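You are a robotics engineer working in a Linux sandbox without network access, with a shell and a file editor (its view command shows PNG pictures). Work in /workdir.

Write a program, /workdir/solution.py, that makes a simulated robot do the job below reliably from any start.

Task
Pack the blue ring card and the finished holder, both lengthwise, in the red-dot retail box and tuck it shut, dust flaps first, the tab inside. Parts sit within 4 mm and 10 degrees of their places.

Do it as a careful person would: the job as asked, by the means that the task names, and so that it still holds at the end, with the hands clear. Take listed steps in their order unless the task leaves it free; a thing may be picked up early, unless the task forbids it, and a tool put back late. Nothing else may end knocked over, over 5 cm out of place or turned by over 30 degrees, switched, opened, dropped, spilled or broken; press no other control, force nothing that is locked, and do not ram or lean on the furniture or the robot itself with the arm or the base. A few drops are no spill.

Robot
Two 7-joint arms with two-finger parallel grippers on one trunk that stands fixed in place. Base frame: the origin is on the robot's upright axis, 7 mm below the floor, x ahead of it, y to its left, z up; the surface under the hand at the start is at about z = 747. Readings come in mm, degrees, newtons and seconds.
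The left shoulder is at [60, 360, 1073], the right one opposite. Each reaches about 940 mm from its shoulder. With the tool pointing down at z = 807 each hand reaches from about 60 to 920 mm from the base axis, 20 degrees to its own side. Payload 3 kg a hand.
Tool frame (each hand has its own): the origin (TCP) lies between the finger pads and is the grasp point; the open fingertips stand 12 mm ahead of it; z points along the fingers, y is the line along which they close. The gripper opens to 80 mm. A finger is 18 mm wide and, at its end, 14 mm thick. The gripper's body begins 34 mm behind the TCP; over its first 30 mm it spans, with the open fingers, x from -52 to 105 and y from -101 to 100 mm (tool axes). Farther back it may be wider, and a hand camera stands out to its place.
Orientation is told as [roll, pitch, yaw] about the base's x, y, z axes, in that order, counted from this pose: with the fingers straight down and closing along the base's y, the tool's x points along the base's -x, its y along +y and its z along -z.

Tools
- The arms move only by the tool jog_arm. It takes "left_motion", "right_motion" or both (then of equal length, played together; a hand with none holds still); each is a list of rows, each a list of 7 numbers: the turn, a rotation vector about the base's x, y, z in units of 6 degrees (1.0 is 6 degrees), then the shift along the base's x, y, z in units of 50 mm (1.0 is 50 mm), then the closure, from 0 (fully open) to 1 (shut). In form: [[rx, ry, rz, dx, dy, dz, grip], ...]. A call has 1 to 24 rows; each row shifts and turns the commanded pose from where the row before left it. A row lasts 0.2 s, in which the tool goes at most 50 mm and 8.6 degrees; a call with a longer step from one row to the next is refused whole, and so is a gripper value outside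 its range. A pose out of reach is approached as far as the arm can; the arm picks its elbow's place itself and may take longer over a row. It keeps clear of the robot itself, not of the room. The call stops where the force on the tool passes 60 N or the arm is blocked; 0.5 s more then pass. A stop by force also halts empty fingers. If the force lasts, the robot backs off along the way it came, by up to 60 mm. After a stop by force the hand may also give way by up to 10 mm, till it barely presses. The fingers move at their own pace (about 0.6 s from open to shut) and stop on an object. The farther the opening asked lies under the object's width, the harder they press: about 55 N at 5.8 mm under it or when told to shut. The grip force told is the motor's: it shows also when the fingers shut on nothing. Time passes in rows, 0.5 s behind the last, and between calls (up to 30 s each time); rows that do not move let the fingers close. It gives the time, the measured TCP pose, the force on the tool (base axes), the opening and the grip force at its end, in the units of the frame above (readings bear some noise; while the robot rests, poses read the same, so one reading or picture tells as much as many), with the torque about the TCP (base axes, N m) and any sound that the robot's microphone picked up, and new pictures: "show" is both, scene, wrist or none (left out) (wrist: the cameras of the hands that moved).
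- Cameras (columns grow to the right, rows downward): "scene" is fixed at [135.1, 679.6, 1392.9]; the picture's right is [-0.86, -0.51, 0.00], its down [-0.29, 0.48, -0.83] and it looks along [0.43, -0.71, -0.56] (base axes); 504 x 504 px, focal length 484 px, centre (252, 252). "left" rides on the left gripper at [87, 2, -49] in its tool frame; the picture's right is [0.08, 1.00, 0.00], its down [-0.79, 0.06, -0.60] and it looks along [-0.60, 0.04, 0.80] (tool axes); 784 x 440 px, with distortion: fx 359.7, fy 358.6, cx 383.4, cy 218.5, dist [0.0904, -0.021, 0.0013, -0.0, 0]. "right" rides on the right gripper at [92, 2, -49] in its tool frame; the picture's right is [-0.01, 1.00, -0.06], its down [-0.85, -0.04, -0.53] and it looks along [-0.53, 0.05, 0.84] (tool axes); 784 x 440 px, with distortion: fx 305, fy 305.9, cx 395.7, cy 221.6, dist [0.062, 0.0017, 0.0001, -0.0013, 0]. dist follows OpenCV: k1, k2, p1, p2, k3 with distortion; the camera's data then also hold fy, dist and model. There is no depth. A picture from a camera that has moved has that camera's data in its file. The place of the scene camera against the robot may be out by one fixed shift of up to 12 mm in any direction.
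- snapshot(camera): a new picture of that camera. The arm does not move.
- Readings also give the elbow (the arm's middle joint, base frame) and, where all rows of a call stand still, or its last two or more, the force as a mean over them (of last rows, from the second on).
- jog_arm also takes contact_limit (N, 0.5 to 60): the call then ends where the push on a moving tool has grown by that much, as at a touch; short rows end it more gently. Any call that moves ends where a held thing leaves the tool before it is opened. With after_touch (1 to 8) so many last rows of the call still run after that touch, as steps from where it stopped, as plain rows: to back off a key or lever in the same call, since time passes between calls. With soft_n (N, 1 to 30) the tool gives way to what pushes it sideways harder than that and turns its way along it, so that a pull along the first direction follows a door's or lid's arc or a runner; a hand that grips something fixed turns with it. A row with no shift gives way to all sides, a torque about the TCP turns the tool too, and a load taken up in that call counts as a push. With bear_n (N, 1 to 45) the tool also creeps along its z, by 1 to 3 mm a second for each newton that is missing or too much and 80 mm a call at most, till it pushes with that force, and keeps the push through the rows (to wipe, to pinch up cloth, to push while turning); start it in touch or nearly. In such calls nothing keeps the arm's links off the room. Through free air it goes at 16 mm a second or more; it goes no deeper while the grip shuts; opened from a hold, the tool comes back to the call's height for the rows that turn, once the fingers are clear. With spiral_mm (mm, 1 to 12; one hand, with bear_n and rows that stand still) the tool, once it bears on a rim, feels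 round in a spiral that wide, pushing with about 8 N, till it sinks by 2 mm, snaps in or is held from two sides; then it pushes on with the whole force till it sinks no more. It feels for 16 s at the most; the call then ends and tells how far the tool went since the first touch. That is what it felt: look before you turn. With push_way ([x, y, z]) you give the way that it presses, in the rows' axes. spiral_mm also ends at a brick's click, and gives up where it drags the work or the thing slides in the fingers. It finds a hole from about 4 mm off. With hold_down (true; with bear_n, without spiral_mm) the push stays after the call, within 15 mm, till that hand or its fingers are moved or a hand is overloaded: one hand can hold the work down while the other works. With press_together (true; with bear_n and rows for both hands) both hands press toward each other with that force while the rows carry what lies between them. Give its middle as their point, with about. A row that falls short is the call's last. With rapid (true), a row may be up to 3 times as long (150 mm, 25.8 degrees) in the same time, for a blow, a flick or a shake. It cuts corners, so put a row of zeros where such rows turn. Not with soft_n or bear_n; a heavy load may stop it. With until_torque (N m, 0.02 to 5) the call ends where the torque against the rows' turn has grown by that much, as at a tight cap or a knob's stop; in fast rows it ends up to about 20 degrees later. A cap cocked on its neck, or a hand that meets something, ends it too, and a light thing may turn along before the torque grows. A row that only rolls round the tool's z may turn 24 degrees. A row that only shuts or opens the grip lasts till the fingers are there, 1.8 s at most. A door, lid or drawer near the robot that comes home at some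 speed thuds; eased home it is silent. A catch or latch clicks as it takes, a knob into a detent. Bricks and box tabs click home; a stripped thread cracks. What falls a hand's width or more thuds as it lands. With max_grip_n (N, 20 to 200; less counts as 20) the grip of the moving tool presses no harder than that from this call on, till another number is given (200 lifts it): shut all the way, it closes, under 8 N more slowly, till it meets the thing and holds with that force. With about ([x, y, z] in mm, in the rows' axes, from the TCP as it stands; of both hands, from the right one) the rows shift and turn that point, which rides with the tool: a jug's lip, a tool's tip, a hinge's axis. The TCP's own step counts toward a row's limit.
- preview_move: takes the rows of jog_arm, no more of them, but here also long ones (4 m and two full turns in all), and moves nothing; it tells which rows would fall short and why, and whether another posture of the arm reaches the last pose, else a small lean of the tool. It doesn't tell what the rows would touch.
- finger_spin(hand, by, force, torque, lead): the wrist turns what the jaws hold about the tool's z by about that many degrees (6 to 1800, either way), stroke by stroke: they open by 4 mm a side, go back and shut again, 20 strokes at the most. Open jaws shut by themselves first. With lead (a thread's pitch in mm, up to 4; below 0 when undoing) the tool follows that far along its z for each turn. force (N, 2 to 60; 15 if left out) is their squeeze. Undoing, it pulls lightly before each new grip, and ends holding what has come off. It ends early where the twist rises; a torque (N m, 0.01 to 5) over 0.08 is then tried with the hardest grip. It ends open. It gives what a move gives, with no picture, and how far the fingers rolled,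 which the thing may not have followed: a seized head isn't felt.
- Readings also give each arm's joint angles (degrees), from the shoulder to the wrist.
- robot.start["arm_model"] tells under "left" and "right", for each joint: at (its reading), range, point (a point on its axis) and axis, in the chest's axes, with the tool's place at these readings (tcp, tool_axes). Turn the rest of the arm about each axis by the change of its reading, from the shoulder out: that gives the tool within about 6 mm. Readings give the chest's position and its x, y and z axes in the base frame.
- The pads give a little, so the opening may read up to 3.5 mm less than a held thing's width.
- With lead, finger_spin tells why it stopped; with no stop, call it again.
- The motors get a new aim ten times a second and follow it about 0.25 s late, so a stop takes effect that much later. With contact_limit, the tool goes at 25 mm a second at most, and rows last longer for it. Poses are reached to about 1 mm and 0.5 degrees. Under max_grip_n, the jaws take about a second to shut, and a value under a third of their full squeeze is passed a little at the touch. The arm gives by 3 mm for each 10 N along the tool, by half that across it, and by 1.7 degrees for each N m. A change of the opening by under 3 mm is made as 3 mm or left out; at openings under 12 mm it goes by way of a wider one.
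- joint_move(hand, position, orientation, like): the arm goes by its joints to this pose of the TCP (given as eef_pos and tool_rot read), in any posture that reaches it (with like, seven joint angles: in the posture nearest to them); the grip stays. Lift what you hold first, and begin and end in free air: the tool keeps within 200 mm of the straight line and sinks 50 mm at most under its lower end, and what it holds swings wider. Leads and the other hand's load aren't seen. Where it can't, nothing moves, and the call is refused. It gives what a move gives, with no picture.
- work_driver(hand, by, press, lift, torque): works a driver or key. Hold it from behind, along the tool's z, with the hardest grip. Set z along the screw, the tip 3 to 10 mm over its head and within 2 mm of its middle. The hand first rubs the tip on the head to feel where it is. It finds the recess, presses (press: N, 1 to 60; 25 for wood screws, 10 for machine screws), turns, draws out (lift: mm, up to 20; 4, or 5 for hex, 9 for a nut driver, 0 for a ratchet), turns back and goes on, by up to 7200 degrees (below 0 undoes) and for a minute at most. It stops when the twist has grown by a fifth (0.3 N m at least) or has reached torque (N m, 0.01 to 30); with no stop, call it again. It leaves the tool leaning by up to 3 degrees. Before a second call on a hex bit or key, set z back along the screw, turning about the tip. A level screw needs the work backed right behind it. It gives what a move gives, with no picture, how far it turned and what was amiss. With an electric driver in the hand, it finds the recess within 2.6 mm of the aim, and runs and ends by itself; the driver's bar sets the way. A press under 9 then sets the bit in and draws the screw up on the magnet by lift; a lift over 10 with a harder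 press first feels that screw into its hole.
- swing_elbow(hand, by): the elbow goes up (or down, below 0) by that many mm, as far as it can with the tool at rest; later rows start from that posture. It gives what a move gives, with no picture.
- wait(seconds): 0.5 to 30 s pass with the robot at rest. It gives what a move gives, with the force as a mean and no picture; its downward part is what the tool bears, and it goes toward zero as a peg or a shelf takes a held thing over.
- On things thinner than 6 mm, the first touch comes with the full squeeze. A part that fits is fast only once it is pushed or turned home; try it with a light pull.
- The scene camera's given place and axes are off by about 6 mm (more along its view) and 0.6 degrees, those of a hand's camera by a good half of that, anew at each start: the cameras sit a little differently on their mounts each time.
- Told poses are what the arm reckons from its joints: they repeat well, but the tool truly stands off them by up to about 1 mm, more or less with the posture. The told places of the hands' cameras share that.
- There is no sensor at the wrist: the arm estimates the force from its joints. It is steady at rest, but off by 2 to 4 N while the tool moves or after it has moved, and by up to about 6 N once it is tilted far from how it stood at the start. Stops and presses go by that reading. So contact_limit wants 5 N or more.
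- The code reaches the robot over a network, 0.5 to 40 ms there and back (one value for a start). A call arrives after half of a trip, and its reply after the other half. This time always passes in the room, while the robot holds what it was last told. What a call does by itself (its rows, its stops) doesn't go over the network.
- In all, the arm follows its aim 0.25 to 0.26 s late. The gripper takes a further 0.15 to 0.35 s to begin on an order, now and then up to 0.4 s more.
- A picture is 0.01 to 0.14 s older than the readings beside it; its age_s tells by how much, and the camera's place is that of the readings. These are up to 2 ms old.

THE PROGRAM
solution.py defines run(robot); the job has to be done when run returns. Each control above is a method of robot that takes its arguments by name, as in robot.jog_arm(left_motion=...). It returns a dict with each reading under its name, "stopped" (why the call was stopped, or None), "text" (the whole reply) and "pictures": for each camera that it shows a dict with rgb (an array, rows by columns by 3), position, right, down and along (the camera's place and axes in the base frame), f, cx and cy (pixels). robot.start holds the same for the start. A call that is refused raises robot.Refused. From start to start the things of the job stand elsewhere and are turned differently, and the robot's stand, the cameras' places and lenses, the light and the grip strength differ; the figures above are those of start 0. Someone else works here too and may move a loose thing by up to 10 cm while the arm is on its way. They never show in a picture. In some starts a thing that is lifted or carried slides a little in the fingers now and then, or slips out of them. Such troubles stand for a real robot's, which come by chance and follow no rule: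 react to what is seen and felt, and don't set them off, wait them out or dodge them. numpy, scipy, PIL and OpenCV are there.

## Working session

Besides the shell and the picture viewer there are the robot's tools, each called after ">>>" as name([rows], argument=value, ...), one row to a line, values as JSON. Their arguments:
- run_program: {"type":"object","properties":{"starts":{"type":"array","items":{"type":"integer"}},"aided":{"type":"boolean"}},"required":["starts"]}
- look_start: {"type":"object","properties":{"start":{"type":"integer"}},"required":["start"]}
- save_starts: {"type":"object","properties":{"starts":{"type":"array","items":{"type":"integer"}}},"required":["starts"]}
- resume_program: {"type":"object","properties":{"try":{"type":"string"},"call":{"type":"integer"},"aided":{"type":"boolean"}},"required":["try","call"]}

Start 0 reads:
t: 0.0
left_eef_pos: [532.4, 288.5, 1112.2]
left_tool_rot: [0.1, 0.1, 0.0]
left_contact_force: [0.0, 0.0, 0.0]
left_wrist_torque: [0.0, 0.0, 0.0]
left_finger_gap: 79.9
left_grip_force: 0.0
left_joint angles: [2.2, -13.7, 6.0, 127.5, 1.4, 66.2, 7.5]
left_elbow: [65.0, 351.0, 1398.8]
right_eef_pos: [543.4, -172.5, 1081.1]
right_tool_rot: [0.0, 0.1, 0.0]
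right_contact_force: [0.0, 0.0, 0.0]
right_wrist_torque: [0.0, 0.0, -0.01]
right_finger_gap: 79.9
right_grip_force: 0.0
right_joint angles: [15.8, -5.3, 5.2, 123.2, 0.6, 62.1, 20.8]
right_elbow: [108.1, -337.9, 1395.0]
chest position: [-0.0, -0.1, 1073.0]
chest axes: [[1.0, -0.0005, 0.0], [0.0005, 1.0, 0.0], [0.0, 0.0, 1.0]]
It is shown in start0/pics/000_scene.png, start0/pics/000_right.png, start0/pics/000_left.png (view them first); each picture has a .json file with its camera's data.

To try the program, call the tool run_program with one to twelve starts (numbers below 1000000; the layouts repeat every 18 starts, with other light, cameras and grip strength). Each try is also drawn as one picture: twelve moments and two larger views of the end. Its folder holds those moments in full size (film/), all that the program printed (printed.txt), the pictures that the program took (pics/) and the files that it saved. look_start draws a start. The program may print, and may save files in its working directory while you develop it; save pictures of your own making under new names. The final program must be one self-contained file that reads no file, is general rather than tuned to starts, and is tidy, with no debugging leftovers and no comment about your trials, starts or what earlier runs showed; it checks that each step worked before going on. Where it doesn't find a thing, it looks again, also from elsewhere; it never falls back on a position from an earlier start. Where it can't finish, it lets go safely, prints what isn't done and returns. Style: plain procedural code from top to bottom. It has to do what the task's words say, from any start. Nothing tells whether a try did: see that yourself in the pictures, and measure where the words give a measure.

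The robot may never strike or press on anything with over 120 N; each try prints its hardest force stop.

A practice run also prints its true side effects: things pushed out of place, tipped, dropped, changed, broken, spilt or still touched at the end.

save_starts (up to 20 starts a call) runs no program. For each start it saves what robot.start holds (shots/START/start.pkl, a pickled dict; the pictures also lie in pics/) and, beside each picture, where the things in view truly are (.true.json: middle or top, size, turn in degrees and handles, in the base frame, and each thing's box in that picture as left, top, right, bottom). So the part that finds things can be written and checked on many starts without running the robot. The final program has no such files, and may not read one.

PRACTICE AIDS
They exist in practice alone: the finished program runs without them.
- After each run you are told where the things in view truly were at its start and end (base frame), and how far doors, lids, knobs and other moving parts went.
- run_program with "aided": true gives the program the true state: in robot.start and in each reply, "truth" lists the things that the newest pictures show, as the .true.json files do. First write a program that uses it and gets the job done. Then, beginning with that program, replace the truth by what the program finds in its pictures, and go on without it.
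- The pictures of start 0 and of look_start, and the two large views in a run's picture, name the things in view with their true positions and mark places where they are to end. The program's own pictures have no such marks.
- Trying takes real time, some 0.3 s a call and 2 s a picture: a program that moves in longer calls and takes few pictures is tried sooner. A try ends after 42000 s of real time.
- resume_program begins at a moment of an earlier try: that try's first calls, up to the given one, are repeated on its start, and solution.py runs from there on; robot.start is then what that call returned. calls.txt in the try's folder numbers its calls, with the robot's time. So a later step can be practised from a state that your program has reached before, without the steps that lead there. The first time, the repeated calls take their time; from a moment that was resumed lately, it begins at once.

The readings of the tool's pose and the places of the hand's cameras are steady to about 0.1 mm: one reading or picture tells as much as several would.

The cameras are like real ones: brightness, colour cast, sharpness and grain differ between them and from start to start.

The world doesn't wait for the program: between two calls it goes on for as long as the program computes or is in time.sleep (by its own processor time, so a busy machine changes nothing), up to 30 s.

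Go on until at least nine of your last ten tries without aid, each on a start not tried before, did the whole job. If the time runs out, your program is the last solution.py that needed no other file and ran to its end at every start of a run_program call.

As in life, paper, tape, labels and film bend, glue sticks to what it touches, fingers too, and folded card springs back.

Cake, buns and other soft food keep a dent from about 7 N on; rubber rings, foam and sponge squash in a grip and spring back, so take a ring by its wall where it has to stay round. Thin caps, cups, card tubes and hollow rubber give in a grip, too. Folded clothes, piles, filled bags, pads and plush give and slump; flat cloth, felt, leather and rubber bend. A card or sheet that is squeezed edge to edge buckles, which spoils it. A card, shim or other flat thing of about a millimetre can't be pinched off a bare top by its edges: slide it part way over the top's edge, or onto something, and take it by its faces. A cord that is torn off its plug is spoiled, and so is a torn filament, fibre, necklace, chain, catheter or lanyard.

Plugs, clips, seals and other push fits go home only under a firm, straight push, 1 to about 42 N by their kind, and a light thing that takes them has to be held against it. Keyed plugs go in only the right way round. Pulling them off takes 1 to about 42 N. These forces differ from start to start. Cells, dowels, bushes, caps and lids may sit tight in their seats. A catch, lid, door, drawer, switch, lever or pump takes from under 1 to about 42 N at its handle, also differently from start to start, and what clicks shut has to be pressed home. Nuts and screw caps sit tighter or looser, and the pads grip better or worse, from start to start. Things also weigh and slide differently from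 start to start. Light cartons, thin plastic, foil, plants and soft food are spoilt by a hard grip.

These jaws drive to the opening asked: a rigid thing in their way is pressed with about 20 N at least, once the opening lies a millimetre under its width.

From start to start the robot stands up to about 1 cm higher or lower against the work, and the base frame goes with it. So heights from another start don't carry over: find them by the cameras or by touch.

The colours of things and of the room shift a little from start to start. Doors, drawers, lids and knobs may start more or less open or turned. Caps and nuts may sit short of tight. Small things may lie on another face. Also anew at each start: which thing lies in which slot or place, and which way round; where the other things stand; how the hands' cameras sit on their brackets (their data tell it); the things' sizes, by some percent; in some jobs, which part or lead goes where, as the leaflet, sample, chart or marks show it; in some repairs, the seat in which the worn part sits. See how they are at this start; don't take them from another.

```bash
cd /workdir; ls -laR . | head -50; for f in start0/pics/*.json; do echo $f; cat $f; echo; done; nproc; free -g
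```

```text
.:
total 16
drwxr-xr-x  4 agent agent 4096 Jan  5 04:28 .
drwxr-xr-x 22 root  root  4096 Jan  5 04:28 ..
drwxr-xr-x  2 agent agent 4096 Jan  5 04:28 pics
drwxr-xr-x  3 agent agent 4096 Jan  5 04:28 start0

./pics:
total 8
drwxr-xr-x 2 agent agent 4096 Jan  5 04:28 .
drwxr-xr-x 4 agent agent 4096 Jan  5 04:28 ..

./start0:
total 12
drwxr-xr-x 3 agent agent 4096 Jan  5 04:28 .
drwxr-xr-x 4 agent agent 4096 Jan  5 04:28 ..
drwxr-xr-x 2 agent agent 4096 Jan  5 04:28 pics

./start0/pics:
total 1412
drwxr-xr-x 2 agent agent   4096 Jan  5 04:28 .
drwxr-xr-x 3 agent agent   4096 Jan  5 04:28 ..
-rw-r--r-- 1 agent agent    269 Jan  1  1970 000_left.json
-rw-r--r-- 1 agent agent 565067 Jan  1  1970 000_left.png
-rw-r--r-- 1 agent agent    272 Jan  1  1970 000_right.json
-rw-r--r-- 1 agent agent 465402 Jan  1  1970 000_right.png
-rw-r--r-- 1 agent agent    195 Jan  1  1970 000_scene.json
-rw-r--r-- 1 agent agent 389856 Jan  1  1970 000_scene.png
start0/pics/000_left.json
{"position": [446.3, 290.3, 1161.1], "right": [-0.0768, 0.997, 0.0004], "down": [0.7944, 0.061, 0.6043], "along": [0.6025, 0.0467, -0.7967], "f": 359.7, "cx": 383.4, "cy": 218.5, "fy": 358.6, "dist": [0.0904, -0.021, 0.0013, -0.0, 0], "model": "radial", "age_s": 0.021}
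start0/pics/000_right.json
{"position": [450.5, -170.5, 1130.0], "right": [0.0063, 0.998, 0.0632], "down": [0.8452, -0.0391, 0.533], "along": [0.5344, 0.0501, -0.8437], "f": 305.0, "cx": 395.7, "cy": 221.6, "fy": 305.9, "dist": [0.062, 0.0017, 0.0001, -0.0013, 0], "model": "radial", "age_s": 0.037}
start0/pics/000_scene.json
{"position": [135.1, 679.6, 1392.9], "right": [-0.8573, -0.5148, 0.0], "down": [-0.289, 0.4814, -0.8275], "along": [0.426, -0.7094, -0.5615], "f": 483.5, "cx": 252.0, "cy": 252.0, "age_s": 0.044}
2
               total        used        free      shared  buff/cache   available
Mem:               3           0           3           0           0           3
Swap:              0           0           0
```

View /workdir/start0/pics/000_scene.png

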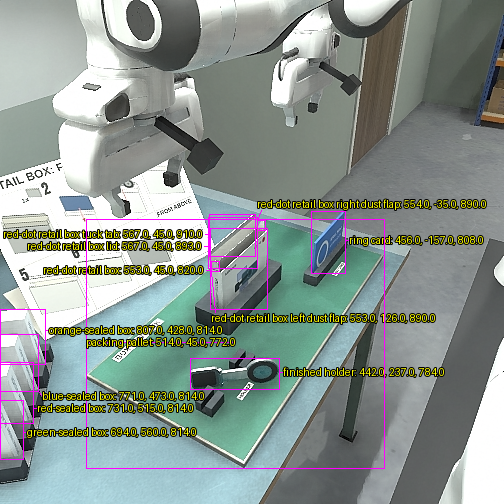

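View /workdir/start0/pics/000_right.png

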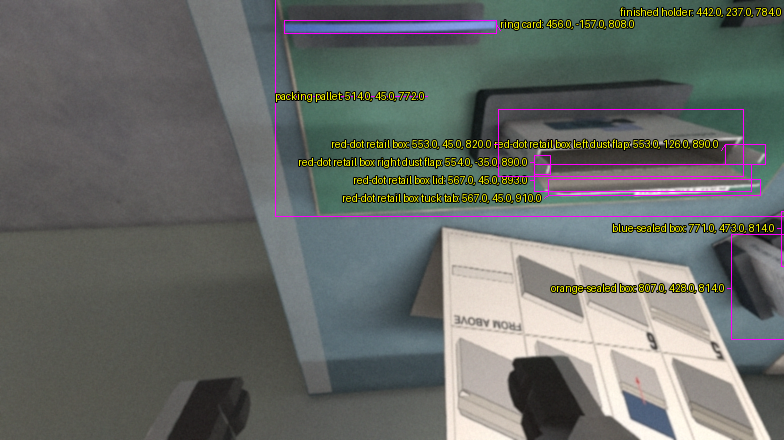

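View /workdir/start0/pics/000_left.png

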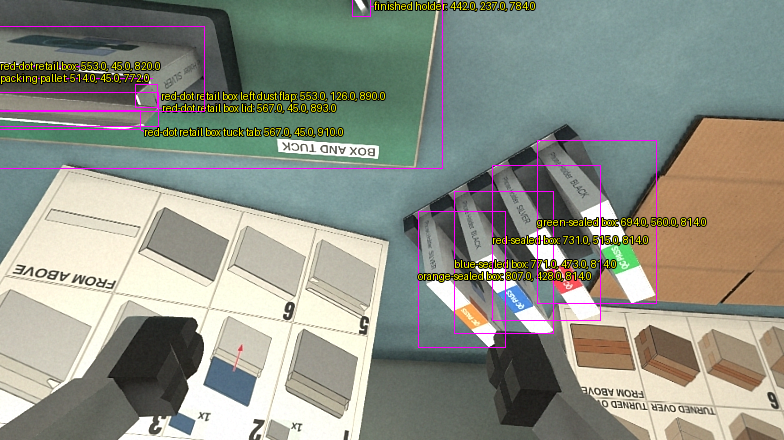

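>>> save_starts(starts=[0,1,2,3,4,5,6,7,8,9,10,11,12,13,14,15,16,17])

```text
shots/0: start.pkl, pics/000_scene.true.json, pics/000_right.true.json, pics/000_left.true.json
shots/1: start.pkl, pics/000_scene.true.json, pics/000_right.true.json, pics/000_left.true.json
shots/2: start.pkl, pics/000_scene.true.json, pics/000_right.true.json, pics/000_left.true.json
shots/3: start.pkl, pics/000_scene.true.json, pics/000_right.true.json, pics/000_left.true.json
shots/4: start.pkl, pics/000_scene.true.json, pics/000_right.true.json, pics/000_left.true.json
shots/5: start.pkl, pics/000_scene.true.json, pics/000_right.true.json, pics/000_left.true.json
shots/6: start.pkl, pics/000_scene.true.json, pics/000_right.true.json, pics/000_left.true.json
shots/7: start.pkl, pics/000_scene.true.json, pics/000_right.true.json, pics/000_left.true.json
shots/8: start.pkl, pics/000_scene.true.json, pics/000_right.true.json, pics/000_left.true.json
shots/9: start.pkl, pics/000_scene.true.json, pics/000_right.true.json, pics/000_left.true.json
shots/10: start.pkl, pics/000_scene.true.json, pics/000_right.true.json, pics/000_left.true.json
shots/11: start.pkl, pics/000_scene.true.json, pics/000_right.true.json, pics/000_left.true.json
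shots/12: start.pkl, pics/000_scene.true.json, pics/000_right.true.json, pics/000_left.true.json
shots/13: start.pkl, pics/000_scene.true.json, pics/000_right.true.json, pics/000_left.true.json
shots/14: start.pkl, pics/000_scene.true.json, pics/000_right.true.json, pics/000_left.true.json
shots/15: start.pkl, pics/000_scene.true.json, pics/000_right.true.json, pics/000_left.true.json
shots/16: start.pkl, pics/000_scene.true.json, pics/000_right.true.json, pics/000_left.true.json
shots/17: start.pkl, pics/000_scene.true.json, pics/000_right.true.json, pics/000_left.true.json
```

```bash
cd /workdir; ls shots/0/pics; cat shots/0/pics/000_scene.true.json; echo; python3 -c "
import pickle
d=pickle.load(open('shots/0/start.pkl','rb'))
for k,v in d.items():
    if k=='pictures':
        for c,p in v.items(): print(c,{a:(b if a!='rgb' else b.shape) for a,b in p.items()})
    else: print(k,v)
"; python3 -V; pip list 2>/dev/null
```

```text
000_left.json
000_left.png
000_left.true.json
000_right.json
000_right.png
000_right.true.json
000_scene.json
000_scene.png
000_scene.true.json
{"time_s": 0.0, "things": [{"name": "ring card", "centre": [456.0, -157.0, 808.0], "size": [154.0, 5.0, 98.0], "yaw": 90.0, "tilt": 0, "foot_top_z": [758.0, 857.0], "box": [311, 211, 345, 273]}, {"name": "finished holder", "centre": [442.0, 237.0, 784.0], "size": [144.0, 55.0, 6.0], "yaw": -142.0, "tilt": 91, "foot_top_z": [752.0, 815.0], "box": [190, 358, 279, 389]}, {"name": "red-dot retail box right dust flap", "centre": [554.0, -35.0, 890.0], "handles": [[552.0, -37.0, 897.0]], "moves": "turns", "axis": [1.0, 0.01, 0.0], "pivot": [554.0, -35.0, 881.0], "now": 92.0, "shut_open": [0.0, 90.0], "box": [257, 220, 265, 230]}, {"name": "red-dot retail box left dust flap", "centre": [553.0, 126.0, 890.0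], "handles": [[551.0, 127.0, 897.0]], "moves": "turns", "axis": [-1.0, -0.01, 0.0], "pivot": [553.0, 126.0, 881.0], "now": 92.0, "shut_open": [0.0, 90.0], "box": [211, 261, 219, 271]}, {"name": "red-dot retail box tuck tab", "centre": [567.0, 45.0, 910.0], "handles": [[567.0, 45.0, 913.0]], "moves": "turns", "axis": [0.01, -1.0, 0.0], "pivot": [568.0, 45.0, 904.0], "now": 20.0, "shut_open": [90.0, 22.0], "box": [209, 214, 255, 256]}, {"name": "red-dot retail box lid", "centre": [567.0, 45.0, 893.0], "handles": [[568.0, 45.0, 900.0]], "moves": "turns", "axis": [-0.01, 1.0, 0.0], "pivot": [565.0, 45.0, 882.0], "now": 100.0, "shut_open": [0.0, 110.0], "box": [208, 217, 257, 268]}, {"name": "red-dot retail box", "centre": [553.0, 45.0, 820.0], "size": [162.0, 25.0, 123.0], "yaw": -90.0, "tilt": 0, "foot_top_z": [758.0, 881.0], "box": [210, 228, 267, 309]}, {"name": "packing pallet", "centre": [514.0, 45.0, 772.0], "size": [610.0, 315.0, 51.0], "yaw": -90.0, "tilt": 0, "foot_top_z": [747.0, 798.0], "box": [86, 219, 384, 468]}, {"name": "blue-sealed box", "centre": [771.0, 473.0, 814.0], "size": [165.0, 25.0, 126.0], "yaw": -139.0, "tilt": 0, "foot_top_z": [751.0, 877.0], "box": [0, 334, 38, 391]}, {"name": "red-sealed box", "centre": [731.0, 515.0, 814.0], "size": [165.0, 25.0, 126.0], "yaw": -139.0, "tilt": 0, "foot_top_z": [751.0, 877.0], "box": [0, 362, 33, 423]}, {"name": "orange-sealed box", "centre": [807.0, 428.0, 814.0], "size": [165.0, 25.0, 126.0], "yaw": -139.0, "tilt": 0, "foot_top_z": [751.0, 877.0], "box": [0, 309, 45, 364]}, {"name": "green-sealed box", "centre": [694.0, 560.0, 814.0], "size": [165.0, 25.0, 126.0], "yaw": -139.0, "tilt": 0, "foot_top_z": [751.0, 877.0], "box": [0, 400, 23, 459]}]}
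stopped None
text t: 0.0
left_eef_pos: [532.4, 288.5, 1112.2]
left_tool_rot: [0.1, 0.1, 0.0]
left_contact_force: [0.0, 0.0, 0.0]
left_wrist_torque: [0.0, 0.0, 0.0]
left_finger_gap: 79.9
left_grip_force: 0.0
left_joint angles: [2.2, -13.7, 6.0, 127.5, 1.4, 66.2, 7.5]
left_elbow: [65.0, 351.0, 1398.8]
right_eef_pos: [543.4, -172.5, 1081.1]
right_tool_rot: [0.0, 0.1, 0.0]
right_contact_force: [0.0, 0.0, 0.0]
right_wrist_torque: [0.0, 0.0, -0.01]
right_finger_gap: 79.9
right_grip_force: 0.0
right_joint angles: [15.8, -5.3, 5.2, 123.2, 0.6, 62.1, 20.8]
right_elbow: [108.1, -337.9, 1395.0]
chest position: [-0.0, -0.1, 1073.0]
chest axes: [[1.0, -0.0005, 0.0], [0.0005, 1.0, 0.0], [0.0, 0.0, 1.0]]
t 0.0
left_eef_pos [532.4, 288.5, 1112.2]
left_tool_rot [0.1, 0.1, 0.0]
left_contact_force [0.0, 0.0, 0.0]
left_wrist_torque [0.0, 0.0, 0.0]
left_finger_gap 79.9
left_grip_force 0.0
left_joint angles [2.2, -13.7, 6.0, 127.5, 1.4, 66.2, 7.5]
left_elbow [65.0, 351.0, 1398.8]
right_eef_pos [543.4, -172.5, 1081.1]
right_tool_rot [0.0, 0.1, 0.0]
right_contact_force [0.0, 0.0, 0.0]
right_wrist_torque [0.0, 0.0, -0.01]
right_finger_gap 79.9
right_grip_force 0.0
right_joint angles [15.8, -5.3, 5.2, 123.2, 0.6, 62.1, 20.8]
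right_elbow [108.1, -337.9, 1395.0]
chest position [-0.0, -0.1, 1073.0]
chest axes [[1.0, -0.0005, 0.0], [0.0005, 1.0, 0.0], [0.0, 0.0, 1.0]]
scene {'position': array([ 135.1,  679.6, 1392.9]), 'right': array([-0.8573, -0.5148,  0.    ]), 'down': array([-0.289 ,  0.4814, -0.8275]), 'along': array([ 0.426 , -0.7094, -0.5615]), 'f': 483.5, 'cx': 252.0, 'cy': 252.0, 'age_s': 0.044, 'rgb': (504, 504, 3)}
right {'position': array([ 450.5, -170.5, 1130. ]), 'right': array([0.0063, 0.998 , 0.0632]), 'down': array([ 0.8452, -0.0391,  0.533 ]), 'along': array([ 0.5344,  0.0501, -0.8437]), 'f': 305.0, 'cx': 395.7, 'cy': 221.6, 'fy': 305.9, 'dist': array([ 0.062 ,  0.0017,  0.0001, -0.0013,  0.    ]), 'model': 'radial', 'age_s': 0.037, 'rgb': (440, 784, 3)}
left {'position': array([ 446.3,  290.3, 1161.1]), 'right': array([-7.68e-02,  9.97e-01,  4.00e-04]), 'down': array([0.7944, 0.061 , 0.6043]), 'along': array([ 0.6025,  0.0467, -0.7967]), 'f': 359.7, 'cx': 383.4, 'cy': 218.5, 'fy': 358.6, 'dist': array([ 0.0904, -0.021 ,  0.0013, -0.    ,  0.    ]), 'model': 'radial', 'age_s': 0.021, 'rgb': (440, 784, 3)}
arm_model {'left': {'at': [2.17, -13.72, 6.0, 127.54, 1.42, 66.24, 7.47], 'range': [[-164.0, 164.0], [-99.0, 99.0], [-164.0, 164.0], [6.0, 174.0], [-164.0, 164.0], [-33.0, 179.0], [-209.0, 119.0]], 'point': [[60.0, 360.0, 0.0], [60.0, 360.0, 0.0], [-14.9, 362.8, 307.0], [64.4, 351.2, 326.4], [445.5, 299.6, 246.4], [445.5, 299.6, 246.4], [532.5, 288.5, 139.2]], 'axis': [[0.0, 0.0, -1.0], [0.0379, 0.9993, 0.0], [0.2371, -0.009, -0.9715], [0.1392, 0.99, 0.0248], [-0.9068, 0.1174, 0.4048], [0.1293, 0.9916, 0.0022], [0.0018, -0.0025, 1.0]], 'slides': [False, False, False, False, False, False, False], 'tcp': [532.3, 288.7, 39.2], 'tool_axes': [[-1.0, -0.0007, 0.0018], [-0.0007, 1.0,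 0.0025], [-0.0018, 0.0025, -1.0]]}, 'right': {'at': [15.84, -5.31, 5.23, 123.21, 0.59, 62.15, 20.79], 'range': [[-164.0, 164.0], [-99.0, 99.0], [-164.0, 164.0], [6.0, 174.0], [-164.0, 164.0], [-33.0, 179.0], [-209.0, 119.0]], 'point': [[60.0, -360.0, 0.0], [60.0, -360.0, 0.0], [31.9, -368.0, 314.6], [108.5, -338.4, 322.2], [461.6, -203.5, 215.3], [461.6, -203.5, 215.3], [543.7, -172.3, 108.2]], 'axis': [[0.0, 0.0, 1.0], [-0.2729, 0.962, 0.0], [-0.089, -0.0253, 0.9957], [-0.3591, 0.9333, -0.0084], [0.826, 0.3136, -0.4683], [-0.3547, 0.935, 0.0006], [-0.0014, 0.0001, -1.0]], 'slides': [False, False, False, False, False, False, False], 'tcp': [543.5, -172.3, 8.2], 'tool_axes': [[-1.0, 0.0003, 0.0014], [0.0003, 1.0, 0.0001], [-0.0014, 0.0001, -1.0]]}}
Python 3.13.15
```

```bash
cd /workdir; python3 -c "
from PIL import Image
ims=[Image.open(f'shots/{i}/pics/000_scene.png') for i in range(18)]
for k in range(2):
    W=Image.new('RGB',(504*3,504*3))
    for i in range(9): W.paste(ims[k*9+i],((i%3)*504,(i//3)*504))
    W.save(f'/tmp/m{k}.png')
"
```

```text
(no output)
```

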